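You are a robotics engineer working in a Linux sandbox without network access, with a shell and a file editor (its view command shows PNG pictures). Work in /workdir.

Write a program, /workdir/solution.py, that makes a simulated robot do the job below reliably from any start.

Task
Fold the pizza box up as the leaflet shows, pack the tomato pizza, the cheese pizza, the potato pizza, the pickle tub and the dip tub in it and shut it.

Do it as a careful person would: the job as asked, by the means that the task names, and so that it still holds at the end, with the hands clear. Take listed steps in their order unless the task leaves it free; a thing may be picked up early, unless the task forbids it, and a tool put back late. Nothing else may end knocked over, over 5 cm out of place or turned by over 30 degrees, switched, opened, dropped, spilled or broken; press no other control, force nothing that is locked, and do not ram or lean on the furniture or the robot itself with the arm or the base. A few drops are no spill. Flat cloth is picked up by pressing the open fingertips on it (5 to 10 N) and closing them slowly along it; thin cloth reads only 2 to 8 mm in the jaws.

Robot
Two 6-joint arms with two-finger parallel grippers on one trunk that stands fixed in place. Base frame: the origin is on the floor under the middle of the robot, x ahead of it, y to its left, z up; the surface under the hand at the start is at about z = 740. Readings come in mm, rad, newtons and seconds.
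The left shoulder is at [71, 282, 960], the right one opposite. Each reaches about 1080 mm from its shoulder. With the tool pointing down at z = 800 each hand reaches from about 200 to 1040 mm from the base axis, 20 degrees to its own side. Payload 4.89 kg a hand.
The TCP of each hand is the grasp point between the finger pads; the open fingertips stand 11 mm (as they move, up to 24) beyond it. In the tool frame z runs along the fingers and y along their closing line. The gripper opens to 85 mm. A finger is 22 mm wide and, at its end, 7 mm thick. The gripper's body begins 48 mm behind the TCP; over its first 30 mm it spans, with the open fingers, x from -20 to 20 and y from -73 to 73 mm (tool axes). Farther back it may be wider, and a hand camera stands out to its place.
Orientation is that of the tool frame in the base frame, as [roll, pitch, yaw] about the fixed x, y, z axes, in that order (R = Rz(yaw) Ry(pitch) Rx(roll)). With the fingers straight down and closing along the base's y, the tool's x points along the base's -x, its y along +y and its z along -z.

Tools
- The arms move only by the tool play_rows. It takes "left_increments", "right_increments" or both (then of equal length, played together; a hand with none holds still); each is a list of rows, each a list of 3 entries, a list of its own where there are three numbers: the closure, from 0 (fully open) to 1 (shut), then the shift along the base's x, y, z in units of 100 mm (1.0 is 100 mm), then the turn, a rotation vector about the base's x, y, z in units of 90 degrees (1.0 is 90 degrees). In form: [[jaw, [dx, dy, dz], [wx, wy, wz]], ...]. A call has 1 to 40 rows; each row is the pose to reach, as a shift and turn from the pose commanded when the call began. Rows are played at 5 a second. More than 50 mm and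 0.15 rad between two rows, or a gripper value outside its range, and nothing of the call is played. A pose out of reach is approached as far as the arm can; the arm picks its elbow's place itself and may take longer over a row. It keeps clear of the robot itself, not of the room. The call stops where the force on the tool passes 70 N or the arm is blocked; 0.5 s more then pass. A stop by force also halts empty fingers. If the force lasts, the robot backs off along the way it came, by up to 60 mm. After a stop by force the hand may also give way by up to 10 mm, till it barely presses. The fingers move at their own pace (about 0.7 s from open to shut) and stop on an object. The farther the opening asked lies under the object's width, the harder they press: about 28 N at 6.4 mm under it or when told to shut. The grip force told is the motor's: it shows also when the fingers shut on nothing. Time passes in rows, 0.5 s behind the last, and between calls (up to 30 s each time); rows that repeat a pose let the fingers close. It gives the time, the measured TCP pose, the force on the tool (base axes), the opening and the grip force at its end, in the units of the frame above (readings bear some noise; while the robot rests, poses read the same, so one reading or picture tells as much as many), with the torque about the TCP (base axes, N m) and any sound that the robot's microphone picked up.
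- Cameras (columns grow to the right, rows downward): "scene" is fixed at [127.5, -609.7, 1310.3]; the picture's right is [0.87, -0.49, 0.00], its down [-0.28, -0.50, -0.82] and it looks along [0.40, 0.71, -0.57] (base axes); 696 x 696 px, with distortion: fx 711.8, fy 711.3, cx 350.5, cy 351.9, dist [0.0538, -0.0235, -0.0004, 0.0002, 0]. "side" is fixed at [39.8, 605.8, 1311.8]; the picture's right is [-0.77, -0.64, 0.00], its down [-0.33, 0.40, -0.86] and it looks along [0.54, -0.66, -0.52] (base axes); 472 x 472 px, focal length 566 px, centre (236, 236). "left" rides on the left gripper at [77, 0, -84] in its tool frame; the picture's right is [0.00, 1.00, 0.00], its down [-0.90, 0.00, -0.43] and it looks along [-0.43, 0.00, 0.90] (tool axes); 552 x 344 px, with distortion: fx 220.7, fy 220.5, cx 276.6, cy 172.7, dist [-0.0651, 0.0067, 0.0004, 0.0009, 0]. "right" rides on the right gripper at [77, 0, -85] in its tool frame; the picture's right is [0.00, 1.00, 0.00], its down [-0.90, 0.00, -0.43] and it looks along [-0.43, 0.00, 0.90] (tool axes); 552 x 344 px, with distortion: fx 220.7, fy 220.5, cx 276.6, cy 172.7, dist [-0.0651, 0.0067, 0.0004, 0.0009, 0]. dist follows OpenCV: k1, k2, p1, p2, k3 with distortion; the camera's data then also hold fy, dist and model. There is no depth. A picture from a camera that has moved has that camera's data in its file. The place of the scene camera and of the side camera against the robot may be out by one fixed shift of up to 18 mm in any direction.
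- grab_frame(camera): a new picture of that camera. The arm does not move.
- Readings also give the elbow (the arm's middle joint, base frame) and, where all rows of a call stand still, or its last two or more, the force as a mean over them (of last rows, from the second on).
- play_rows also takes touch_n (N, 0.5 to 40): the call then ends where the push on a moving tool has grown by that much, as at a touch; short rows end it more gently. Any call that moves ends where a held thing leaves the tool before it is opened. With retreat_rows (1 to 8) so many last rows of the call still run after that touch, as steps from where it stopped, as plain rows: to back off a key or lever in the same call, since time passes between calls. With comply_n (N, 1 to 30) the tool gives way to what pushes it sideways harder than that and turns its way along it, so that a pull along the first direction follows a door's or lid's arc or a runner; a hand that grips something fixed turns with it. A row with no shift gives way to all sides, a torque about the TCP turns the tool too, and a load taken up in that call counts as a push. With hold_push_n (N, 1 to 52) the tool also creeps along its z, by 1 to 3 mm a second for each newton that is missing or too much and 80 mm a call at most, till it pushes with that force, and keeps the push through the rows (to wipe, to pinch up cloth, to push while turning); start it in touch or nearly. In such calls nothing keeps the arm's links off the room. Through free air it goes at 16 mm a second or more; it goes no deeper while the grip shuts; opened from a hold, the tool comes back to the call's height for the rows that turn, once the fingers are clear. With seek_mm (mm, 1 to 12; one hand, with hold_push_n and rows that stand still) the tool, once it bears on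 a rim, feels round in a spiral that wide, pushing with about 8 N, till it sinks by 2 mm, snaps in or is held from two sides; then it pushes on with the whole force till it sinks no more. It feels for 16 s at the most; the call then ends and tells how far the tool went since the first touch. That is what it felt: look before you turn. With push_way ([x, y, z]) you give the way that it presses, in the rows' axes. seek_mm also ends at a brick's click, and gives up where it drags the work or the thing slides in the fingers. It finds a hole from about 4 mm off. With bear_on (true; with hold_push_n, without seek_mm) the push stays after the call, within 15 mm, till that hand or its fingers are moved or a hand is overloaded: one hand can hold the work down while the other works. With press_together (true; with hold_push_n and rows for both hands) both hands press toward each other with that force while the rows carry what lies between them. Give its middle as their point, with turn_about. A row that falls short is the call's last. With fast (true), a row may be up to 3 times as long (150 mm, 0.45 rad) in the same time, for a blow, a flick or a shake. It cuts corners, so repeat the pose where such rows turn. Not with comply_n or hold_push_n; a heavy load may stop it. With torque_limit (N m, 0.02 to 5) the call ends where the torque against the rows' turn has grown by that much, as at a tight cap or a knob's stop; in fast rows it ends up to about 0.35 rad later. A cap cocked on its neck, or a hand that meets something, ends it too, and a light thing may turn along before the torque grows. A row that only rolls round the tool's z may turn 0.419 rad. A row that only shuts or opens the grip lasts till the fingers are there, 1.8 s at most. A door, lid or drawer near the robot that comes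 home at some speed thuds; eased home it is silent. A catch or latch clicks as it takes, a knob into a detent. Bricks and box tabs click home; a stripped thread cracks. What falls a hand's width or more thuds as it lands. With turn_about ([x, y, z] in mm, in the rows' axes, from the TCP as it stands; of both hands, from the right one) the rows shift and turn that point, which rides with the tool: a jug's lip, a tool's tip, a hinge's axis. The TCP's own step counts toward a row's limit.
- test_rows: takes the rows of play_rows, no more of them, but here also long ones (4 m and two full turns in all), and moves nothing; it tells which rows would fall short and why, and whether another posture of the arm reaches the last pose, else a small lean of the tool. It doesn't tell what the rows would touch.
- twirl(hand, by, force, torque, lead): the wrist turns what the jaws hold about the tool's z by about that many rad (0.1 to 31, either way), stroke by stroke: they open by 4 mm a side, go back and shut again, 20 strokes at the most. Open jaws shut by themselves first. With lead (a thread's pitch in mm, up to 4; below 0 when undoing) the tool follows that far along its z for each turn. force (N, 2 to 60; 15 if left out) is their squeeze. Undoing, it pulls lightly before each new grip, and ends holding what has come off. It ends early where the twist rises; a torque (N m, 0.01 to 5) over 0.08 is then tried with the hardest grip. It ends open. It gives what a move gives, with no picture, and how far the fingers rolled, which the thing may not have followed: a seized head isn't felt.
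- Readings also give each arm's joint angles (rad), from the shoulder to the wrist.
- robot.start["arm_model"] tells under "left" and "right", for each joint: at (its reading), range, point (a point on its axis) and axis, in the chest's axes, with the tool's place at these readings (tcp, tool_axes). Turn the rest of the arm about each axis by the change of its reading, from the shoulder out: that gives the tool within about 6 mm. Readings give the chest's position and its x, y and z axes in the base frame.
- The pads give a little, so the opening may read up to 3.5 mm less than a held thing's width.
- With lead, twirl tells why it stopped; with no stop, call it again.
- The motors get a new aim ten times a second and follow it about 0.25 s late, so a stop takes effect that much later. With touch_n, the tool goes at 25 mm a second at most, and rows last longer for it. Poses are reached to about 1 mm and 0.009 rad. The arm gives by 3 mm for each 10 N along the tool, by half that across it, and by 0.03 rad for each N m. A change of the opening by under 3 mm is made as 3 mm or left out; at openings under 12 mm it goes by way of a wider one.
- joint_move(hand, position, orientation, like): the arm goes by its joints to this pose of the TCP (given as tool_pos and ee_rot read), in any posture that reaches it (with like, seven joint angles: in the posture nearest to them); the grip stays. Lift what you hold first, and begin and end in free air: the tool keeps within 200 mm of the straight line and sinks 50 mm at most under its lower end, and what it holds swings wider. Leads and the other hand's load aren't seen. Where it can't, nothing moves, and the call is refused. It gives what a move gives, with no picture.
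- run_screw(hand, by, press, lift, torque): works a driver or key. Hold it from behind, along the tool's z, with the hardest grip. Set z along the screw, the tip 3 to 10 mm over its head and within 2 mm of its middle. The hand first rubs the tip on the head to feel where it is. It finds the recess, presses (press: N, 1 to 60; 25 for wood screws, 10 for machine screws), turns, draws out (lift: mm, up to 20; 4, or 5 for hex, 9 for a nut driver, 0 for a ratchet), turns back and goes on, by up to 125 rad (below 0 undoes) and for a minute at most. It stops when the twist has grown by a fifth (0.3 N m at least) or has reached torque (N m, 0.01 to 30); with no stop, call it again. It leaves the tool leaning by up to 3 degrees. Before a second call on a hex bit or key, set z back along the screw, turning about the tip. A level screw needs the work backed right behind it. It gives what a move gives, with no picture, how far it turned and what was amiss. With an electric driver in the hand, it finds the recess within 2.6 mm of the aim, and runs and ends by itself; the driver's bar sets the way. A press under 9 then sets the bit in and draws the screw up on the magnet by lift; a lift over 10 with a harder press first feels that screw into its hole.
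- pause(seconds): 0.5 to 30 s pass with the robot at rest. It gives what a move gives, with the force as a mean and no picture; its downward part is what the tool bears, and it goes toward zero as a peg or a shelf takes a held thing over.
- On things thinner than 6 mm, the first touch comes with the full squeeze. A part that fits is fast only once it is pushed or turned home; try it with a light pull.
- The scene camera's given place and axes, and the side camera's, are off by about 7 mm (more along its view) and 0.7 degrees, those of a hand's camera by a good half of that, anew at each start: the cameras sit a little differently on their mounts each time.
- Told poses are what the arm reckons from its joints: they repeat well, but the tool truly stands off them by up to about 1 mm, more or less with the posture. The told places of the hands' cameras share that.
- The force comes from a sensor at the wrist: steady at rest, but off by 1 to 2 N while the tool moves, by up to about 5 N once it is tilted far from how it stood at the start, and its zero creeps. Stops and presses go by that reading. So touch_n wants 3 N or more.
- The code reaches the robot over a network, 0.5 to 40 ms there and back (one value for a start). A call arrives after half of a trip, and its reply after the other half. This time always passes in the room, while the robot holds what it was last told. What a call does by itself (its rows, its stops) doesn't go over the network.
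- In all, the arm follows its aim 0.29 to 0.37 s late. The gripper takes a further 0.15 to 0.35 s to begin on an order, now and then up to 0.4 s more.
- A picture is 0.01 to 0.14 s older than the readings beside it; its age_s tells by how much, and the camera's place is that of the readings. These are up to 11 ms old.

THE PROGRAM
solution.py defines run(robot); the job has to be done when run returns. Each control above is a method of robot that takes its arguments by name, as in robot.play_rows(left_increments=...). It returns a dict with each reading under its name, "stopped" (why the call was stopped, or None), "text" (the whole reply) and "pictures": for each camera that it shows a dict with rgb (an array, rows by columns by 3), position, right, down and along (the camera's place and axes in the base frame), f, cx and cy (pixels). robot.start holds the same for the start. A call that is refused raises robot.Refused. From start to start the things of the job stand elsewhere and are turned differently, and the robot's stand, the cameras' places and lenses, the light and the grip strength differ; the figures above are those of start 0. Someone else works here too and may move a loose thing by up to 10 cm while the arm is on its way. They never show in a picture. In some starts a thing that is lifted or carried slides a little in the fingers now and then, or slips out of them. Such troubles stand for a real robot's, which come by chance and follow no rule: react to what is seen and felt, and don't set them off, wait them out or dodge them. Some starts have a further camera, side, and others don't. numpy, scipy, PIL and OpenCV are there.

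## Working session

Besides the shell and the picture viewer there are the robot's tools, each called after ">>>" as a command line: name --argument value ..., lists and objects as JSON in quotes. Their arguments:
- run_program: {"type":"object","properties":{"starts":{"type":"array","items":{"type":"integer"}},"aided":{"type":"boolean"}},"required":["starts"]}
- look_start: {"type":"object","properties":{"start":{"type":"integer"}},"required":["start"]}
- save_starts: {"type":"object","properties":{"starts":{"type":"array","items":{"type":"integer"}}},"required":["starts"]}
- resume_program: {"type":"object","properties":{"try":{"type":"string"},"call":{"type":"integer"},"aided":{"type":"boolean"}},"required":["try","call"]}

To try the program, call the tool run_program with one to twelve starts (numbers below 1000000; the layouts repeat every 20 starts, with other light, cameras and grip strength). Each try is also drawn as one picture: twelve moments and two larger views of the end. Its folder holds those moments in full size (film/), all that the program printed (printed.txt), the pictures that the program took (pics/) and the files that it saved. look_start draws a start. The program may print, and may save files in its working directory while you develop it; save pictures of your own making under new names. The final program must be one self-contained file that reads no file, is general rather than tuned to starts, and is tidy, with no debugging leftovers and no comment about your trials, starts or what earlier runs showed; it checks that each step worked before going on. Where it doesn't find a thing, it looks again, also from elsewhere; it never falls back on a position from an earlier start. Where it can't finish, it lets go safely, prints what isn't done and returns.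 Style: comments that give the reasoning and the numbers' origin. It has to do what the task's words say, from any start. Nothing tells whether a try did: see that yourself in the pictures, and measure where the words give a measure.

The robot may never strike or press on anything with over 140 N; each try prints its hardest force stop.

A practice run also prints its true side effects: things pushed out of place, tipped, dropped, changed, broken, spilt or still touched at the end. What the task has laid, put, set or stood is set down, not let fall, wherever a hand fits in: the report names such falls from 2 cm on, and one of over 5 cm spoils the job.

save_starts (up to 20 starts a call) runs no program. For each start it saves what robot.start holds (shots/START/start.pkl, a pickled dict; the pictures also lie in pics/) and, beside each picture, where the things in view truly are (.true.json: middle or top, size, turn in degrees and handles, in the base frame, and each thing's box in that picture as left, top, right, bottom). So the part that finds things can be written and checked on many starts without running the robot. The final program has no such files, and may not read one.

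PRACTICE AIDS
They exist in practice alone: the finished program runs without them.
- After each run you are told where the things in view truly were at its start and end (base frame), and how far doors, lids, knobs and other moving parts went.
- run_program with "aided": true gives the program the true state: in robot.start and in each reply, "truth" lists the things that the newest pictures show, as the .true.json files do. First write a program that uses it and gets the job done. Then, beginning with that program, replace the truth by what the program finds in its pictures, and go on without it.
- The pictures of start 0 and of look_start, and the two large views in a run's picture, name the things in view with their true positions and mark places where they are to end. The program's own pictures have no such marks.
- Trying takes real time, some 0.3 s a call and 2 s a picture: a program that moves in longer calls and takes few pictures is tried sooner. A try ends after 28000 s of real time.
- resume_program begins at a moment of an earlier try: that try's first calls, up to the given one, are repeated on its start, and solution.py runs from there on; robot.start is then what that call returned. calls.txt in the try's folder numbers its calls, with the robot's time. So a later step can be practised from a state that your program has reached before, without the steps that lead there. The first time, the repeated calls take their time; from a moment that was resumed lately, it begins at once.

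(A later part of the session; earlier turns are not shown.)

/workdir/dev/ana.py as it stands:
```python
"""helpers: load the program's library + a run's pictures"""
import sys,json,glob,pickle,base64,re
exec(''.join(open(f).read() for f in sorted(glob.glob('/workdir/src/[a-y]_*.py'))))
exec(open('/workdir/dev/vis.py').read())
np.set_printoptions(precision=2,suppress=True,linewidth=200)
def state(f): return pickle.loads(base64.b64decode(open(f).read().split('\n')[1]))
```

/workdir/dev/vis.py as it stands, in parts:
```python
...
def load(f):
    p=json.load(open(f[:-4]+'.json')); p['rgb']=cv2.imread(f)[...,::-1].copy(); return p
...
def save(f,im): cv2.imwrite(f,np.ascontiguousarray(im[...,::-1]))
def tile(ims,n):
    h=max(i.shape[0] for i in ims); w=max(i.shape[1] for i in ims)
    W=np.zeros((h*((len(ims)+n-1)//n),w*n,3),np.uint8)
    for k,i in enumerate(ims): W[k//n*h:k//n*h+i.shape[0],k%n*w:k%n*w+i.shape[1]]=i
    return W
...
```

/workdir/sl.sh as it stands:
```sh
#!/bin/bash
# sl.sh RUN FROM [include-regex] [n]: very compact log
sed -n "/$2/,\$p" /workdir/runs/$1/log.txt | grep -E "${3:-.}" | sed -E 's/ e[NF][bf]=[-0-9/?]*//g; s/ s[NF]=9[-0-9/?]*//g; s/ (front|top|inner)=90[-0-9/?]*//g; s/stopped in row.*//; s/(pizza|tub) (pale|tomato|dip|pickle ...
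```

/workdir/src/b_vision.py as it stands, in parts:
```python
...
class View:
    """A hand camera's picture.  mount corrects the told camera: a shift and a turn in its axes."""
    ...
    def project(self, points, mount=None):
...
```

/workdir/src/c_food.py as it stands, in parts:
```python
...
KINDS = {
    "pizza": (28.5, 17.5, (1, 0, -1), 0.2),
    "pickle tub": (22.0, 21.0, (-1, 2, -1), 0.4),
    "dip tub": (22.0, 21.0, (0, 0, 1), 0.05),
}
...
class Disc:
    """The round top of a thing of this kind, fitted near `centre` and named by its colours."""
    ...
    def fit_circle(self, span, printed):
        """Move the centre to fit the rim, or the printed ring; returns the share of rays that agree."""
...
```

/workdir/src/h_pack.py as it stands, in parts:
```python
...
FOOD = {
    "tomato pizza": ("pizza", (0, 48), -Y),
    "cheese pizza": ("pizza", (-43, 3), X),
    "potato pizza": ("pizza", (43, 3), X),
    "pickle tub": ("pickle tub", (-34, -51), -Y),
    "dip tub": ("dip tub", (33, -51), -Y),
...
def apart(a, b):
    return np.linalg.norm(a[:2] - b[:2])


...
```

>>> run_program --starts '[31,33,35,57,20,42,64,18]' --aided true

```text
start 31: the program ran to its end; ended at 604 s after 323 calls; force stops 0; side effects: none; picture: runs/071_start31/film.png
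truly, at the start (base frame, mm): pizza box middle [424.0, 160.0, 741.0], turned 7.0 degrees; tomato pizza middle [699.0, 132.0, 750.0], turned 115.0 degrees; pizza box inside top [423.0, 161.0, 743.0], turned 7.0 degrees; cheese pizza middle [646.0, 26.0, 750.0], turned -10.0 degrees; potato pizza middle [597.0, -68.0, 750.0], turned -82.0 degrees; pickle tub middle [720.0, 227.0, 750.0], turned 50.0 degrees; dip tub middle [650.0, -208.0, 750.0], turned -101.0 degrees; pizza box right back ear middle [520.0, 288.0, 741.0], turned to 0.0 degrees (shut 90.0, open 0.0); small croquette middle [470.0, -365.0, 759.0], turned -90.0 degrees; pizza box right lid wing middle [496.0, 401.0, 741.0], turned to 0.0 degrees (shut 90.0, open 0.0); pizza box right side middle [534.0, 173.0, 741.0], turned to -0.0 degrees (shut 90.0, open 0.0); chicken bite middle [392.0, -360.0, 758.0], turned -90.0 degrees; cheese potato price card middle [782.0, 518.0, 781.0], turned -90.0 degrees; pizza box inner wall middle [445.0, -11.0, 741.0], turned to 0.0 degrees (shut 90.0, open 0.0); pizza box back wall middle [409.0, 275.0, 741.0], turned to -0.0 degrees (shut 90.0, open 0.0); pizza box wall top middle [441.0, 17.0, 741.0], turned to 0.0 degrees (shut 90.0, open 0.0)
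truly, at the end (base frame, mm): pizza box middle [422.0, 157.0, 741.0], turned 3.0 degrees; tomato pizza middle [419.0, 207.0, 753.0], turned -152.0 degrees; pizza box inside top [422.0, 159.0, 743.0], turned 3.0 degrees; cheese pizza middle [465.0, 163.0, 753.0], turned -8.0 degrees; potato pizza middle [379.0, 159.0, 753.0], turned -78.0 degrees; pickle tub middle [458.0, 110.0, 753.0], turned 142.0 degrees; dip tub middle [392.0, 105.0, 753.0], turned -8.0 degrees; pizza box wall top middle [426.0, 68.0, 791.0], turned to 86.6 degrees (shut 90.0, open 0.0); pizza box front wall middle [426.0, 65.0, 766.0], turned to 89.4 degrees (shut 90.0, open 0.0); pizza box back wall middle [417.0, 249.0, 766.0], turned to 87.5 degrees (shut 90.0, open 0.0); pizza box inner wall middle [426.0, 72.0, 767.0], turned to 92.6 degrees (shut 90.0, open 0.0); pizza box lid flap middle [426.0, 77.0, 768.0], turned to 86.5 degrees (shut 90.0, open 0.0); pizza box right front ear middle [483.0, 71.0, 766.0], turned to 89.6 degrees (shut 90.0, open 0.0); pizza box left front ear middle [369.0, 66.0, 766.0], turned to 89.6 degrees (shut 90.0, open 0.0); pizza box left back ear middle [358.0, 242.0, 766.0], turned to 89.4 degrees (shut 90.0, open 0.0); pizza box right back ear middle [476.0, 248.0, 766.0], turned to 89.4 degrees (shut 90.0, open 0.0)
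truly, parts that move: pizza box right back ear turns from 90 (shut) to 0 (open) degrees: 0 at the start, -70.6 to 90 on the way, 89.4 at the end; pizza box right lid wing turns from 90 (shut) to 0 (open) degrees: 0 at the start, -0.3 to 172 on the way, 94.1 at the end; pizza box right side turns from 90 (shut) to 0 (open) degrees: -0 at the start, -0 to 158.4 on the way, 90 at the end; pizza box inner wall turns from 90 (shut) to 0 (open) degrees: 0 at the start, 0 to 108.8 on the way, 92.6 at the end; pizza box back wall turns from 90 (shut) to 0 (open) degrees: -0 at the start, -0 to 90.5 on the way, 87.5 at the end; pizza box wall top turns from 90 (shut) to 0 (open) degrees: 0 at the start, 0 to 97.4 on the way, 86.6 at the end; pizza box left side turns from 90 (shut) to 0 (open) degrees: -0 at the start, -0 to 159 on the way, 89.9 at the end; pizza box front wall turns from 90 (shut) to 0 (open) degrees: -0 at the start, -0 to 90.6 on the way, 89.4 at the end
ALL DONE 323 calls

start 33: the program ran to its end; ended at 599 s after 325 calls; force stops 0; side effects: none; picture: runs/071_start33/film.png
truly, at the start (base frame, mm): pizza box middle [459.0, -48.0, 741.0], turned 159.0 degrees; tomato pizza middle [697.0, 52.0, 750.0], turned -72.0 degrees; pizza box inside top [459.0, -50.0, 743.0], turned 159.0 degrees; cheese pizza middle [726.0, -78.0, 750.0], turned 173.0 degrees; potato pizza middle [694.0, -168.0, 750.0], turned 1.0 degrees; pickle tub middle [696.0, 156.0, 750.0], turned 97.0 degrees; dip tub middle [603.0, -250.0, 750.0], turned 53.0 degrees; pizza box left lid wing middle [473.0, -300.0, 741.0], turned to 0.0 degrees (shut 90.0, open 0.0); small croquette middle [470.0, -465.0, 759.0], turned -90.0 degrees; pizza box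 lid middle [379.0, -261.0, 741.0], turned to 0.0 degrees (shut 90.0, open 0.0); pizza box left back ear middle [522.0, -196.0, 741.0], turned to 0.0 degrees (shut 90.0, open 0.0); chicken bite middle [392.0, -460.0, 758.0], turned -90.0 degrees; pizza box lid flap middle [342.0, -361.0, 741.0], turned to 0.0 degrees (shut 90.0, open 0.0); pizza box back wall middle [418.0, -157.0, 741.0], turned to -0.0 degrees (shut 90.0, open 0.0); chicken bite middle [392.0, -527.0, 758.0], turned -90.0 degrees; glazed rib middle [470.0, -564.0, 758.0], turned -90.0 degrees
truly, at the end (base frame, mm): pizza box middle [458.0, -46.0, 741.0], turned 172.0 degrees; tomato pizza middle [452.0, -93.0, 753.0], turned -170.0 degrees; pizza box inside top [458.0, -48.0, 743.0], turned 172.0 degrees; cheese pizza middle [501.0, -55.0, 753.0], turned 166.0 degrees; potato pizza middle [416.0, -43.0, 753.0], turned -3.0 degrees; pickle tub middle [499.0, 1.0, 753.0], turned 1.0 degrees; dip tub middle [431.0, 8.0, 753.0], turned -45.0 degrees; pizza box wall top middle [470.0, 42.0, 791.0], turned to 87.0 degrees (shut 90.0, open 0.0); pizza box front wall middle [471.0, 45.0, 766.0], turned to 89.4 degrees (shut 90.0, open 0.0); pizza box lid flap middle [469.0, 34.0, 770.0], turned to 87.0 degrees (shut 90.0, open 0.0); pizza box back wall middle [446.0, -138.0, 766.0], turned to 87.4 degrees (shut 90.0, open 0.0); pizza box inner wall middle [470.0, 38.0, 767.0], turned to 92.2 degrees (shut 90.0, open 0.0); pizza box right front ear middle [414.0, 49.0, 766.0], turned to 89.6 degrees (shut 90.0, open 0.0); pizza box left front ear middle [527.0, 34.0, 766.0], turned to 89.6 degrees (shut 90.0, open 0.0); pizza box left back ear middle [505.0, -142.0, 766.0], turned to 89.4 degrees (shut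 90.0, open 0.0); pizza box lid middle [457.0, -53.0, 790.0], turned to 92.6 degrees (shut 90.0, open 0.0)
truly, parts that move: pizza box left lid wing turns from 90 (shut) to 0 (open) degrees: 0 at the start, 0 to 172 on the way, 94.6 at the end; pizza box lid turns from 90 (shut) to 0 (open) degrees: 0 at the start, -0.3 to 92.6 on the way, 92.6 at the end; pizza box left back ear turns from 90 (shut) to 0 (open) degrees: 0 at the start, -69.4 to 90 on the way, 89.4 at the end; pizza box lid flap turns from 90 (shut) to 0 (open) degrees: 0 at the start, -1.3 to 105.6 on the way, 87 at the end; pizza box back wall turns from 90 (shut) to 0 (open) degrees: -0 at the start, -0 to 90.5 on the way, 87.4 at the end; pizza box right front ear turns from 90 (shut) to 0 (open) degrees: -0 at the start, -69.2 to 93.6 on the way, 89.6 at the end; pizza box inner wall turns from 90 (shut) to 0 (open) degrees: 0 at the start, 0 to 108.1 on the way, 92.2 at the end; pizza box wall top turns from 90 (shut) to 0 (open) degrees: -0 at the start, -0 to 97.6 on the way, 87 at the end
ALL DONE 325 calls

start 35: the program ran to its end; ended at 636 s after 328 calls; force stops 0; side effects: none; picture: runs/071_start35/film.png
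truly, at the start (base frame, mm): pizza box middle [532.0, 122.0, 741.0], turned 159.0 degrees; tomato pizza middle [729.0, 100.0, 750.0], turned -115.0 degrees; pizza box inside top [531.0, 120.0, 743.0], turned 159.0 degrees; cheese pizza middle [713.0, -89.0, 750.0], turned -64.0 degrees; potato pizza middle [754.0, -239.0, 750.0], turned 116.0 degrees; pickle tub middle [754.0, 218.0, 750.0], turned -99.0 degrees; dip tub middle [791.0, -134.0, 750.0], turned 176.0 degrees; pizza box left lid wing middle [543.0, -129.0, 741.0], turned to 0.0 degrees (shut 90.0, open 0.0); pizza box front wall middle [574.0, 230.0, 741.0], turned to -0.0 degrees (shut 90.0, open 0.0); pizza box wall top middle [584.0, 256.0, 741.0], turned to -0.0 degrees (shut 90.0, open 0.0); pizza box inner wall middle [594.0, 282.0, 741.0], turned to 0.0 degrees (shut 90.0, open 0.0); pizza box left front ear middle [678.0, 192.0, 741.0], turned to -0.0 degrees (shut 90.0, open 0.0); pizza box lid middle [450.0, -90.0, 741.0], turned to 0.0 degrees (shut 90.0, open 0.0); pizza box lid flap middle [411.0, -189.0, 741.0], turned to 0.0 degrees (shut 90.0, open 0.0); pizza box right front ear middle [471.0, 272.0, 741.0], turned to 0.0 degrees (shut 90.0, open 0.0); pizza box left side middle [636.0, 82.0, 741.0], turned to 0.0 degrees (shut 90.0, open 0.0)
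truly, at the end (base frame, mm): pizza box middle [534.0, 124.0, 741.0], turned 160.0 degrees; tomato pizza middle [519.0, 80.0, 753.0], turned 135.0 degrees; pizza box inside top [534.0, 122.0, 743.0], turned 160.0 degrees; cheese pizza middle [574.0, 107.0, 753.0], turned -84.0 degrees; potato pizza middle [493.0, 137.0, 753.0], turned 97.0 degrees; pickle tub middle [584.0, 162.0, 753.0], turned 151.0 degrees; dip tub middle [521.0, 185.0, 753.0], turned 66.0 degrees; pizza box wall top middle [564.0, 207.0, 791.0], turned to 87.2 degrees (shut 90.0, open 0.0); pizza box front wall middle [566.0, 210.0, 766.0], turned to 89.4 degrees (shut 90.0, open 0.0); pizza box back wall middle [502.0, 37.0, 766.0], turned to 87.5 degrees (shut 90.0, open 0.0); pizza box lid flap middle [562.0, 199.0, 769.0], turned to 86.7 degrees (shut 90.0, open 0.0); pizza box inner wall middle [563.0, 203.0, 767.0], turned to 91.9 degrees (shut 90.0, open 0.0); pizza box right front ear middle [510.0, 227.0, 766.0], turned to 89.6 degrees (shut 90.0, open 0.0); pizza box left front ear middle [618.0, 187.0, 766.0], turned to 89.6 degrees (shut 90.0, open 0.0); pizza box right back ear middle [448.0, 61.0, 766.0], turned to 89.4 degrees (shut 90.0, open 0.0); pizza box left back ear middle [559.0, 21.0, 766.0], turned to 89.4 degrees (shut 90.0, open 0.0)
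truly, parts that move: pizza box left lid wing turns from 90 (shut) to 0 (open) degrees: 0 at the start, 0 to 172 on the way, 92.6 at the end; pizza box front wall turns from 90 (shut) to 0 (open) degrees: -0 at the start, -0.1 to 90.6 on the way, 89.4 at the end; pizza box wall top turns from 90 (shut) to 0 (open) degrees: -0 at the start, -0 to 97.5 on the way, 87.2 at the end; pizza box inner wall turns from 90 (shut) to 0 (open) degrees: 0 at the start, 0 to 108.1 on the way, 91.9 at the end; pizza box left front ear turns from 90 (shut) to 0 (open) degrees: -0 at the start, -68.9 to 92.7 on the way, 89.6 at the end; pizza box lid turns from 90 (shut) to 0 (open) degrees: 0 at the start, -1.4 to 93 on the way, 93 at the end; pizza box lid flap turns from 90 (shut) to 0 (open) degrees: 0 at the start, -1.3 to 100.9 on the way, 86.7 at the end; pizza box right front ear turns from 90 (shut) to 0 (open) degrees: 0 at the start, -71.4 to 90.7 on the way, 89.6 at the end
ALL DONE 328 calls

start 57: the program ran to its end; ended at 634 s after 338 calls; force stops 0; side effects: none; picture: runs/071_start57/film.png
truly, at the start (base frame, mm): pizza box middle [539.0, -31.0, 741.0], turned 151.0 degrees; tomato pizza middle [762.0, 76.0, 750.0], turned -131.0 degrees; pizza box inside top [538.0, -33.0, 743.0], turned 151.0 degrees; cheese pizza middle [772.0, -31.0, 750.0], turned -175.0 degrees; potato pizza middle [756.0, -135.0, 750.0], turned 139.0 degrees; pickle tub middle [700.0, 183.0, 750.0], turned 69.0 degrees; dip tub middle [662.0, -303.0, 750.0], turned -118.0 degrees; pizza box right front ear middle [498.0, 125.0, 741.0], turned to -0.0 degrees (shut 90.0, open 0.0); pizza box wall top middle [608.0, 95.0, 741.0], turned to -0.0 degrees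 (shut 90.0, open 0.0); pizza box inner wall middle [622.0, 119.0, 741.0], turned to 0.0 degrees (shut 90.0, open 0.0); pizza box front wall middle [595.0, 71.0, 741.0], turned to -0.0 degrees (shut 90.0, open 0.0); pizza box right side middle [441.0, 23.0, 741.0], turned to 0.0 degrees (shut 90.0, open 0.0); pizza box left lid wing middle [515.0, -282.0, 741.0], turned to 0.0 degrees (shut 90.0, open 0.0); pizza box left back ear middle [579.0, -186.0, 741.0], turned to 0.0 degrees (shut 90.0, open 0.0); pizza box left front ear middle [693.0, 18.0, 741.0], turned to -0.0 degrees (shut 90.0, open 0.0); small croquette middle [520.0, -465.0, 759.0], turned -90.0 degrees
truly, at the end (base frame, mm): pizza box middle [539.0, -30.0, 741.0], turned 161.0 degrees; tomato pizza middle [523.0, -76.0, 753.0], turned 121.0 degrees; pizza box inside top [539.0, -31.0, 743.0], turned 161.0 degrees; cheese pizza middle [578.0, -46.0, 753.0], turned 167.0 degrees; potato pizza middle [496.0, -20.0, 753.0], turned 121.0 degrees; pickle tub middle [587.0, 8.0, 753.0], turned -39.0 degrees; dip tub middle [524.0, 29.0, 753.0], turned 134.0 degrees; pizza box wall top middle [568.0, 54.0, 791.0], turned to 86.9 degrees (shut 90.0, open 0.0); pizza box front wall middle [569.0, 57.0, 766.0], turned to 89.4 degrees (shut 90.0, open 0.0); pizza box back wall middle [510.0, -117.0, 766.0], turned to 87.5 degrees (shut 90.0, open 0.0); pizza box inner wall middle [566.0, 51.0, 767.0], turned to 92.3 degrees (shut 90.0, open 0.0); pizza box lid flap middle [565.0, 46.0, 768.0], turned to 86.5 degrees (shut 90.0, open 0.0); pizza box right front ear middle [513.0, 73.0, 766.0], turned to 89.6 degrees (shut 90.0, open 0.0); pizza box left front ear middle [622.0, 36.0, 766.0], turned to 89.6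 degrees (shut 90.0, open 0.0); pizza box right back ear middle [455.0, -94.0, 766.0], turned to 89.4 degrees (shut 90.0, open 0.0); pizza box left back ear middle [567.0, -132.0, 766.0], turned to 89.4 degrees (shut 90.0, open 0.0)
truly, parts that move: pizza box right front ear turns from 90 (shut) to 0 (open) degrees: -0 at the start, -71.3 to 90.3 on the way, 89.6 at the end; pizza box wall top turns from 90 (shut) to 0 (open) degrees: -0 at the start, -0 to 97.7 on the way, 86.9 at the end; pizza box inner wall turns from 90 (shut) to 0 (open) degrees: 0 at the start, 0 to 107 on the way, 92.3 at the end; pizza box front wall turns from 90 (shut) to 0 (open) degrees: -0 at the start, -0.1 to 90.5 on the way, 89.4 at the end; pizza box right side turns from 90 (shut) to 0 (open) degrees: 0 at the start, 0 to 158.6 on the way, 89.9 at the end; pizza box left lid wing turns from 90 (shut) to 0 (open) degrees: 0 at the start, 0 to 167 on the way, 91.8 at the end; pizza box left back ear turns from 90 (shut) to 0 (open) degrees: 0 at the start, -70 to 90 on the way, 89.4 at the end; pizza box left front ear turns from 90 (shut) to 0 (open) degrees: -0 at the start, -70.1 to 90.9 on the way, 89.6 at the end
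ALL DONE 338 calls

start 20: the program ran to its end; ended at 633 s after 332 calls; force stops 0; side effects: none; picture: runs/071_start20/film.png
truly, at the start (base frame, mm): pizza box middle [463.0, 76.0, 741.0], turned 148.0 degrees; tomato pizza middle [693.0, 111.0, 750.0], turned 94.0 degrees; pizza box inside top [462.0, 75.0, 743.0], turned 148.0 degrees; cheese pizza middle [654.0, 22.0, 750.0], turned 177.0 degrees; potato pizza middle [672.0, -62.0, 750.0], turned 176.0 degrees; pickle tub middle [717.0, 243.0, 750.0], turned 5.0 degrees; dip tub middle [600.0, -226.0, 750.0], turned 106.0 degrees; pizza box inner wall middle [553.0, 222.0, 741.0], turned to 0.0 degrees (shut 90.0, open 0.0); pizza box wall top middle [538.0, 199.0, 741.0], turned to -0.0 degrees (shut 90.0, open 0.0); pizza box right front ear middle [430.0, 235.0, 741.0], turned to -0.0 degrees (shut 90.0, open 0.0); pizza box front wall middle [524.0, 175.0, 741.0], turned to -0.0 degrees (shut 90.0, open 0.0); pizza box left front ear middle [619.0, 118.0, 741.0], turned to -0.0 degrees (shut 90.0, open 0.0); pizza box right side middle [368.0, 135.0, 741.0], turned to 0.0 degrees (shut 90.0, open 0.0); potato rack middle [602.0, 575.0, 765.0], turned -90.0 degrees; round tub lid middle [669.0, -470.0, 745.0], turned -90.0 degrees; sauce tub middle [582.0, -470.0, 755.0], turned -90.0 degrees
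truly, at the end (base frame, mm): pizza box middle [462.0, 78.0, 741.0], turned 173.0 degrees; tomato pizza middle [456.0, 29.0, 753.0], turned -4.0 degrees; pizza box inside top [462.0, 76.0, 743.0], turned 173.0 degrees; cheese pizza middle [505.0, 69.0, 753.0], turned 155.0 degrees; potato pizza middle [419.0, 80.0, 753.0], turned 169.0 degrees; pickle tub middle [502.0, 124.0, 753.0], turned -92.0 degrees; dip tub middle [435.0, 133.0, 753.0], turned 8.0 degrees; pizza box wall top middle [473.0, 165.0, 791.0], turned to 88.3 degrees (shut 90.0, open 0.0); pizza box front wall middle [474.0, 169.0, 766.0], turned to 89.4 degrees (shut 90.0, open 0.0); pizza box back wall middle [450.0, -14.0, 766.0], turned to 87.5 degrees (shut 90.0, open 0.0); pizza box lid flap middle [472.0, 157.0, 769.0], turned to 86.6 degrees (shut 90.0, open 0.0); pizza box inner wall middle [473.0, 162.0, 767.0], turned to 90.8 degrees (shut 90.0, open 0.0); pizza box right front ear middle [417.0, 173.0, 766.0], turned to 89.6 degrees (shut 90.0, open 0.0); pizza box left front ear middle [530.0, 158.0, 766.0], turned to 89.6 degrees (shut 90.0, open 0.0); pizza box right back ear middle [392.0, -2.0, 766.0], turned to 89.4 degrees (shut 90.0, open 0.0); pizza box left back ear middle [509.0, -18.0, 766.0], turned to 89.4 degrees (shut 90.0, open 0.0)
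truly, parts that move: pizza box inner wall turns from 90 (shut) to 0 (open) degrees: 0 at the start, 0 to 105.5 on the way, 90.8 at the end; pizza box wall top turns from 90 (shut) to 0 (open) degrees: -0 at the start, -0 to 98 on the way, 88.3 at the end; pizza box right front ear turns from 90 (shut) to 0 (open) degrees: -0 at the start, -71.8 to 90.2 on the way, 89.6 at the end; pizza box front wall turns from 90 (shut) to 0 (open) degrees: -0 at the start, -0.1 to 90.6 on the way, 89.4 at the end; pizza box left front ear turns from 90 (shut) to 0 (open) degrees: -0 at the start, -69.6 to 92.2 on the way, 89.6 at the end; pizza box right side turns from 90 (shut) to 0 (open) degrees: 0 at the start, 0 to 158.8 on the way, 89.9 at the end; pizza box left lid wing turns from 90 (shut) to 0 (open) degrees: 0 at the start, 0 to 172 on the way, 95.5 at the end; pizza box lid turns from 90 (shut) to 0 (open) degrees: -0 at the start, -0.1 to 93.1 on the way, 93.1 at the end
ALL DONE 332 calls

start 42: the program ran to its end; ended at 623 s after 337 calls; force stops 0; side effects: none; picture: runs/071_start42/film.png
truly, at the start (base frame, mm): pizza box middle [527.0, 181.0, 741.0], turned -173.0 degrees; tomato pizza middle [766.0, 62.0, 750.0], turned 146.0 degrees; pizza box inside top [527.0, 179.0, 743.0], turned -173.0 degrees; cheese pizza middle [736.0, 246.0, 750.0], turned -105.0 degrees; potato pizza middle [774.0, -49.0, 750.0], turned -147.0 degrees; pickle tub middle [722.0, 147.0, 750.0], turned 159.0 degrees; dip tub middle [645.0, -249.0, 750.0], turned -90.0 degrees; pizza box lid flap middle [569.0, -150.0, 741.0], turned to 0.0 degrees (shut 90.0, open 0.0); pizza box left front ear middle [623.0, 311.0, 741.0], turned to -0.0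 degrees (shut 90.0, open 0.0); small croquette middle [520.0, -365.0, 759.0], turned -90.0 degrees; pizza box lid middle [556.0, -45.0, 741.0], turned to 0.0 degrees (shut 90.0, open 0.0); cheese potato price card middle [832.0, 518.0, 781.0], turned -90.0 degrees; pizza box left side middle [638.0, 195.0, 741.0], turned to 0.0 degrees (shut 90.0, open 0.0); pizza box wall top middle [509.0, 324.0, 741.0], turned to -0.0 degrees (shut 90.0, open 0.0); pizza box inner wall middle [506.0, 351.0, 741.0], turned to 0.0 degrees (shut 90.0, open 0.0); pizza box left lid wing middle [656.0, -35.0, 741.0], turned to 0.0 degrees (shut 90.0, open 0.0)
truly, at the end (base frame, mm): pizza box middle [529.0, 184.0, 741.0], turned -174.0 degrees; tomato pizza middle [534.0, 137.0, 753.0], turned 63.0 degrees; pizza box inside top [529.0, 182.0, 743.0], turned -174.0 degrees; cheese pizza middle [572.0, 187.0, 753.0], turned -98.0 degrees; potato pizza middle [485.0, 178.0, 753.0], turned -141.0 degrees; pickle tub middle [557.0, 240.0, 753.0], turned 76.0 degrees; dip tub middle [490.0, 233.0, 753.0], turned -174.0 degrees; pizza box wall top middle [519.0, 272.0, 791.0], turned to 87.4 degrees (shut 90.0, open 0.0); pizza box front wall middle [519.0, 275.0, 766.0], turned to 89.4 degrees (shut 90.0, open 0.0); pizza box back wall middle [539.0, 92.0, 766.0], turned to 87.5 degrees (shut 90.0, open 0.0); pizza box inner wall middle [519.0, 268.0, 767.0], turned to 91.8 degrees (shut 90.0, open 0.0); pizza box lid flap middle [520.0, 264.0, 768.0], turned to 86.5 degrees (shut 90.0, open 0.0); pizza box right front ear middle [462.0, 266.0, 766.0], turned to 89.6 degrees (shut 90.0, open 0.0); pizza box left front ear middle [576.0, 278.0, 766.0], turned to 89.6 degrees (shut 90.0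, open 0.0); pizza box left back ear middle [597.0, 103.0, 766.0], turned to 89.4 degrees (shut 90.0, open 0.0); pizza box right back ear middle [480.0, 90.0, 766.0], turned to 89.4 degrees (shut 90.0, open 0.0)
truly, parts that move: pizza box lid flap turns from 90 (shut) to 0 (open) degrees: 0 at the start, -1.3 to 101.6 on the way, 86.5 at the end; pizza box left front ear turns from 90 (shut) to 0 (open) degrees: -0 at the start, -69.1 to 90.9 on the way, 89.6 at the end; pizza box lid turns from 90 (shut) to 0 (open) degrees: 0 at the start, -1.5 to 93.2 on the way, 93.2 at the end; pizza box left side turns from 90 (shut) to 0 (open) degrees: 0 at the start, 0 to 157.9 on the way, 89.8 at the end; pizza box wall top turns from 90 (shut) to 0 (open) degrees: -0 at the start, -0 to 97.3 on the way, 87.4 at the end; pizza box inner wall turns from 90 (shut) to 0 (open) degrees: 0 at the start, 0 to 108.5 on the way, 91.8 at the end; pizza box left lid wing turns from 90 (shut) to 0 (open) degrees: 0 at the start, 0 to 172 on the way, 94.4 at the end; pizza box right side turns from 90 (shut) to 0 (open) degrees: 0 at the start, 0 to 159.1 on the way, 89.9 at the end
ALL DONE 337 calls

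start 64: the program ran to its end; ended at 664 s after 368 calls; force stops 0; side effects: none; picture: runs/071_start64/film.png
truly, at the start (base frame, mm): pizza box middle [573.0, 74.0, 741.0], turned -179.0 degrees; tomato pizza middle [774.0, 33.0, 750.0], turned 125.0 degrees; pizza box inside top [573.0, 72.0, 743.0], turned -179.0 degrees; cheese pizza middle [790.0, -258.0, 750.0], turned 56.0 degrees; potato pizza middle [772.0, 156.0, 750.0], turned 110.0 degrees; pickle tub middle [729.0, 255.0, 750.0], turned -178.0 degrees; dip tub middle [765.0, -143.0, 750.0], turned 103.0 degrees; pizza box lid flap middle [581.0, -260.0, 741.0], turned to 0.0 degrees (shut 90.0, open 0.0); pizza box left lid wing middle [679.0, -154.0, 741.0], turned to 0.0 degrees (shut 90.0, open 0.0); pizza box inner wall middle [569.0, 245.0, 741.0], turned to 0.0 degrees (shut 90.0, open 0.0); pizza box wall top middle [569.0, 218.0, 741.0], turned to -0.0 degrees (shut 90.0, open 0.0); pizza box left front ear middle [681.0, 194.0, 741.0], turned to -0.0 degrees (shut 90.0, open 0.0); round tub lid middle [719.0, -470.0, 745.0], turned -90.0 degrees; sauce tub middle [632.0, -470.0, 755.0], turned -90.0 degrees; small croquette middle [520.0, -365.0, 759.0], turned -90.0 degrees; pizza box lid middle [578.0, -154.0, 741.0], turned to 0.0 degrees (shut 90.0, open 0.0)
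truly, at the end (base frame, mm): pizza box middle [572.0, 72.0, 741.0], turned -178.0 degrees; tomato pizza middle [573.0, 25.0, 753.0], turned 36.0 degrees; pizza box inside top [572.0, 71.0, 743.0], turned -178.0 degrees; cheese pizza middle [614.0, 71.0, 753.0], turned 58.0 degrees; potato pizza middle [527.0, 67.0, 753.0], turned 112.0 degrees; pickle tub middle [604.0, 125.0, 753.0], turned 93.0 degrees; dip tub middle [537.0, 123.0, 753.0], turned 22.0 degrees; pizza box wall top middle [569.0, 161.0, 791.0], turned to 87.1 degrees (shut 90.0, open 0.0); pizza box front wall middle [569.0, 164.0, 766.0], turned to 89.4 degrees (shut 90.0, open 0.0); pizza box back wall middle [574.0, -20.0, 766.0], turned to 87.5 degrees (shut 90.0, open 0.0); pizza box lid flap middle [569.0, 153.0, 769.0], turned to 86.6 degrees (shut 90.0, open 0.0); pizza box inner wall middle [569.0, 157.0, 767.0], turned to 92.0 degrees (shut 90.0, open 0.0); pizza box right front ear middle [512.0, 159.0, 766.0], turned to 89.6 degrees (shut 90.0, open 0.0); pizza box left front ear middle [626.0, 162.0, 766.0], turned to 89.6 degrees (shut 90.0, open 0.0); pizza box left back ear middle [633.0, -14.0, 766.0], turned to 89.4 degrees (shut 90.0, open 0.0); pizza box right back ear middle [515.0, -18.0, 766.0], turned to 89.4 degrees (shut 90.0, open 0.0)
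truly, parts that move: pizza box lid flap turns from 90 (shut) to 0 (open) degrees: 0 at the start, -7.1 to 100.7 on the way, 86.6 at the end; pizza box left lid wing turns from 90 (shut) to 0 (open) degrees: 0 at the start, 0 to 172 on the way, 94.7 at the end; pizza box inner wall turns from 90 (shut) to 0 (open) degrees: 0 at the start, 0 to 108.5 on the way, 92 at the end; pizza box wall top turns from 90 (shut) to 0 (open) degrees: -0 at the start, -0 to 97.3 on the way, 87.1 at the end; pizza box left front ear turns from 90 (shut) to 0 (open) degrees: -0 at the start, -68.4 to 92.2 on the way, 89.6 at the end; pizza box lid turns from 90 (shut) to 0 (open) degrees: 0 at the start, -0.2 to 93 on the way, 93 at the end; pizza box right front ear turns from 90 (shut) to 0 (open) degrees: -0 at the start, -72.5 to 90.1 on the way, 89.6 at the end; pizza box right lid wing turns from 90 (shut) to 0 (open) degrees: 0 at the start, 0 to 172 on the way, 93.7 at the end
While trying to pack the cheese pizza: the cheese pizza is not seen in its place.
While trying to pack the dip tub: the dip tub slipped out.
ALL DONE 368 calls

start 18: the program ran to its end; ended at 651 s after 345 calls; force stops 0; side effects: none; picture: runs/071_start18/film.png
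truly, at the start (base frame, mm): pizza box middle [425.0, 13.0, 741.0], turned -172.0 degrees; tomato pizza middle [654.0, 37.0, 750.0], turned 163.0 degrees; pizza box inside top [425.0, 11.0, 743.0], turned -172.0 degrees; cheese pizza middle [772.0, 215.0, 750.0], turned -157.0 degrees; potato pizza middle [660.0, -104.0, 750.0], turned 22.0 degrees; pickle tub middle [670.0, 165.0, 750.0], turned -70.0 degrees; dip tub middle [665.0, -192.0, 750.0], turned -120.0 degrees; leaflet middle [834.0, -78.0, 873.0], turned -90.0 degrees; pizza box left lid wing middle [557.0, -201.0, 741.0], turned to 0.0 degrees (shut 90.0, open 0.0); pizza box left front ear middle [518.0, 145.0, 741.0], turned to -0.0 degrees (shut 90.0, open 0.0); pizza box left back ear middle [551.0, -86.0, 741.0], turned to 0.0 degrees (shut 90.0, open 0.0); pizza box inner wall middle [401.0, 183.0, 741.0], turned to 0.0 degrees (shut 90.0, open 0.0); pizza box lid middle [456.0, -212.0, 741.0], turned to 0.0 degrees (shut 90.0, open 0.0); pizza box wall top middle [405.0, 156.0, 741.0], turned to -0.0 degrees (shut 90.0, open 0.0); pizza box left side middle [535.0, 28.0, 741.0], turned to 0.0 degrees (shut 90.0, open 0.0); pizza box front wall middle [409.0, 128.0, 741.0], turned to -0.0 degrees (shut 90.0, open 0.0)
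truly, at the end (base frame, mm): pizza box middle [424.0, 11.0, 741.0], turned -173.0 degrees; tomato pizza middle [430.0, -37.0, 753.0], turned 80.0 degrees; pizza box inside top [424.0, 10.0, 743.0], turned -173.0 degrees; cheese pizza middle [467.0, 12.0, 753.0], turned -150.0 degrees; potato pizza middle [382.0, 2.0, 753.0], turned 29.0 degrees; pickle tub middle [451.0, 67.0, 753.0], turned -153.0 degrees; dip tub middle [384.0, 56.0, 753.0], turned 157.0 degrees; pizza box wall top middle [413.0, 99.0, 791.0], turned to 86.1 degrees (shut 90.0, open 0.0); pizza box front wall middle [413.0, 102.0, 766.0], turned to 89.4 degrees (shut 90.0, open 0.0); pizza box back wall middle [435.0, -81.0, 766.0], turned to 87.4 degrees (shut 90.0, open 0.0); pizza box lid flap middle [414.0, 91.0, 770.0], turned to 86.9 degrees (shut 90.0, open 0.0); pizza box inner wall middle [414.0, 95.0, 767.0], turned to 93.0 degrees (shut 90.0, open 0.0); pizza box left front ear middle [470.0, 106.0, 766.0], turned to 89.6 degrees (shut 90.0, open 0.0); pizza box right front ear middle [356.0, 92.0, 766.0], turned to 89.6 degrees (shut 90.0, open 0.0); pizza box right back ear middle [376.0, -84.0, 766.0], turned to 89.4 degrees (shut 90.0, open 0.0); pizza box left back ear middle [493.0, -69.0, 766.0], turned to 89.4 degrees (shut 90.0, open 0.0)
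truly, parts that move: pizza box left lid wing turns from 90 (shut) to 0 (open) degrees: 0 at the start, 0 to 172 on the way, 95.2 at the end; pizza box left front ear turns from 90 (shut) to 0 (open) degrees: -0 at the start, -70.1 to 90.3 on the way, 89.6 at the end; pizza box left back ear turns from 90 (shut) to 0 (open) degrees: 0 at the start, -70.1 to 90 on the way, 89.4 at the end; pizza box inner wall turns from 90 (shut) to 0 (open) degrees: 0 at the start, 0 to 108.8 on the way, 93 at the end; pizza box lid turns from 90 (shut) to 0 (open) degrees: 0 at the start, -0.2 to 92.7 on the way, 92.7 at the end; pizza box wall top turns from 90 (shut) to 0 (open) degrees: -0 at the start, -0 to 97.6 on the way, 86.1 at the end; pizza box left side turns from 90 (shut) to 0 (open) degrees: 0 at the start, 0 to 158.2 on the way, 89.8 at the end; pizza box front wall turns from 90 (shut) to 0 (open) degrees: -0 at the start, -0 to 90.5 on the way, 89.4 at the end
While trying to pack the tomato pizza: the tomato pizza is not seen in its place.
ALL DONE 345 calls
```

```bash
cd /workdir; cp -r src dev/keep/src_071
./sl.sh 071_start64 "STEP pack" "SPOT|lost|thud|FOUND" 40; ./sl.sh 071_start18 "STEP pack" "SPOT.*None|lost|thud|FOUND"; grep -c "SEE failed" runs/071_*/log.txt
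```

```text
213 410 FOUND {'tom': array([773.2, 32]), 'che': array([788 , -254]), 'pot': array([771.9, 156]), 'pic': array([728.5, 255]), 'dip': array([763.9, -14
217 423 SPOT tomato [773 31] true [774 33 750] box [-201 42 10] {'tilt': 0}
219 424 SPOT tomato [774 31] true [774 33 750] box [-201 42 10] {'tilt': 0}
231 443 SPOT tomato [574 22] true [573 24 753] box [-0 45 13] {'tilt': 0}
235 452 SPOT cheese [789 -255] true [790 -258 750] box [-208 334 10] {'tilt': 0}
237 453 SPOT cheese [789 -255] true [790 -258 750] box [-208 334 10] {'tilt': 0}
254 477 SPOT cheese pizza None None true [614 70 753] box [-42 4 13] {'tilt': 0}
265 490 FOUND {'tom': array([574.2, 22]), 'che': array([615.8, 71]), 'pot': array([771.5, 155]), 'pic': array([728.3, 255]), 'dip': array([764 , -141]
269 500 SPOT potato [773 154] true [772 156 750] box [-202 -80 10] {'tilt': 0}
271 501 SPOT potato [773 154] true [772 156 750] box [-202 -80 10] {'tilt': 0}
283 518 SPOT potato [528 63] true [527 66 753] box [44 2 13] {'tilt': 0}
286 522 SPOT pickle [729 253] true [729 255 750] box [-162 -180 10] {'tilt': 0}
288 524 SPOT pickle [729 253] true [729 255 750] box [-162 -180 10] {'tilt': 0}
300 542 SPOT pickle [604 120] true [604 123 753] box [-33 -52 13] {'tilt': 0}
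304 550 SPOT dip [764 -139] true [765 -143 750] box [-187 218 10] {'tilt': 0}
306 551 SPOT dip [764 -139] true [765 -143 750] box [-187 218 10] {'tilt': 0}
313 562 move_load r [-144 29 72] F[0 0 0] w40.5/0 lost 
325 578 FOUND {'tom': array([574.2, 22]), 'che': array([615.8, 71]), 'pot': array([528.2, 63]), 'pic': array([604.8, 120]), 'dip': array([723.7, 30])}
329 590 SPOT dip [724 28] true [724 30 750] box [-151 44 10] {'tilt': 0}
331 591 SPOT dip [725 28] true [724 30 750] box [-151 44 10] {'tilt': 0}
343 611 SPOT dip [537 119] true [538 121 753] box [32 -52 13] {'tilt': 0}
209 413 FOUND {'tom': array([653.4, 36]), 'che': array([771.9, 214]), 'pot': array([658.9, -103]), 'pic': array([669.1, 164]), 'dip': array([663.7, -1
227 443 SPOT tomato pizza None None true [430 -37 753] box [-1 47 13] {'tilt': 0}
247 482 FOUND {'tom': array([430.2, -34]), 'che': array([771.5, 214]), 'pot': array([658.7, -103]), 'pic': array([668.8, 164]), 'dip': array([663.4, -
runs/071_start18/log.txt:0
runs/071_start20/log.txt:0
runs/071_start31/log.txt:0
runs/071_start33/log.txt:0
runs/071_start35/log.txt:0
runs/071_start42/log.txt:0
runs/071_start57/log.txt:0
runs/071_start64/log.txt:0
```

View /workdir/runs/071_start20/film.png

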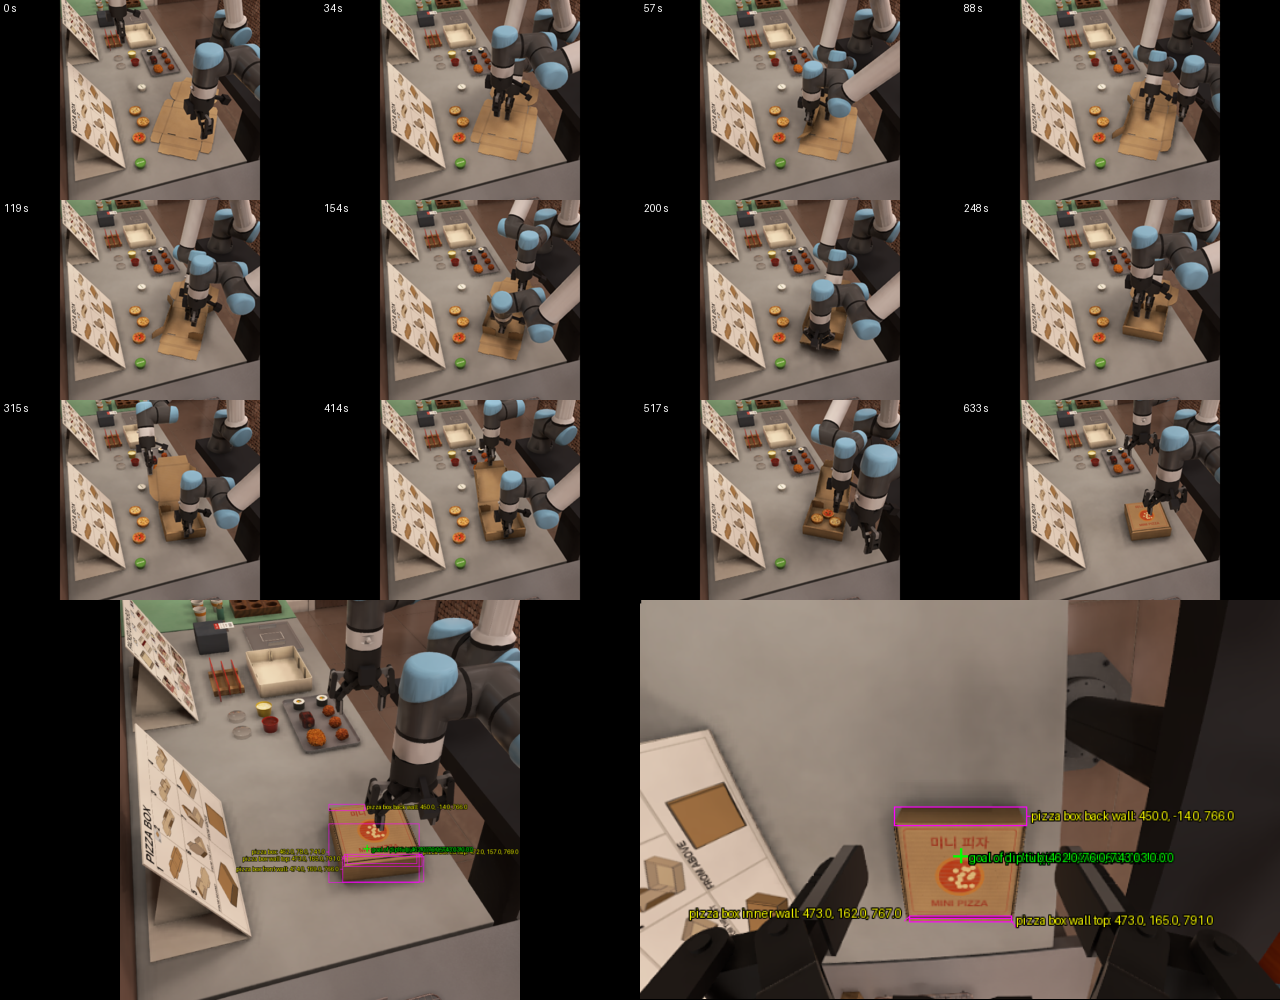

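```bash
cd /workdir; cat > dev/t_inbox.py <<'E'
exec(open('/workdir/dev/ana.py').read())
ims=[]; errs={}
for R in sorted(glob.glob('runs/071_*'))+sys.argv[1:]:
    d=state(R+'/state_pack.txt'); calls=[l.split()[-1] for l in open(R+'/calls.txt')]
    fs=[f for f in sorted(glob.glob(R+'/pics/*.png')) if '/000_' not in f]; line=''
    for l in open(R+'/log.txt'):
        m=re.match(r'(\d+) \d+ SPOT (\w+ \w+) .* true \[(.*?)\]',l)
        if not m: continue
        c=np.array(m.group(3).split(),float); kind=FOOD[m.group(2)][0]
        f=fs[sum(x=='grab_frame' for x in calls[:int(m.group(1))])-1]; h=f.split('_')[-1][:-4]; v=View(load(f),h,d['mounts'][h])
        if c[2]<752: continue
        D=Disc(v,kind,[c[0]+1,c[1]-1,743+KINDS[kind][1]]); e=apart(D.centre,c); sh=D.fit_circle(4,False)
        if kind=='pizza' or not D.name: line+=' %s %s %.1f/%.2f'%(m.group(2)[:3],'ok' if D.name else 'NO',e,sh)
        if not D.name:
            x,y=np.int32(v.project(c+[0,0,8])); ims.append(cv2.resize(v.rgb[max(y-55,0):y+55,x-55:x+55].astype(np.uint8),None,fx=2,fy=2))
    print(R[-7:],line)
if ims: save('pics/v.png',tile(ims,4))
E
python dev/t_inbox.py
```

```text
start18  tom ok 1.9/0.80 che ok 0.5/0.96 pot ok 0.8/0.83
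start20  tom ok 0.6/0.83 che ok 1.8/1.00 pot ok 0.1/0.84
start31  tom ok 2.1/0.84 che ok 0.7/0.68 pot ok 1.0/0.84
start33  tom ok 0.6/0.88 che ok 0.5/0.96 pot ok 1.4/0.80
start35  tom ok 1.5/0.88 che ok 1.7/0.84 pot ok 1.0/0.76
start42  tom ok 1.4/0.92 che ok 1.9/0.96 pot ok 1.3/0.88
start57  tom ok 2.1/0.83 che ok 1.8/0.92 pot ok 1.1/0.80
start64  tom ok 2.3/0.79 che NO 2.8/0.68 pot ok 2.6/0.76
```

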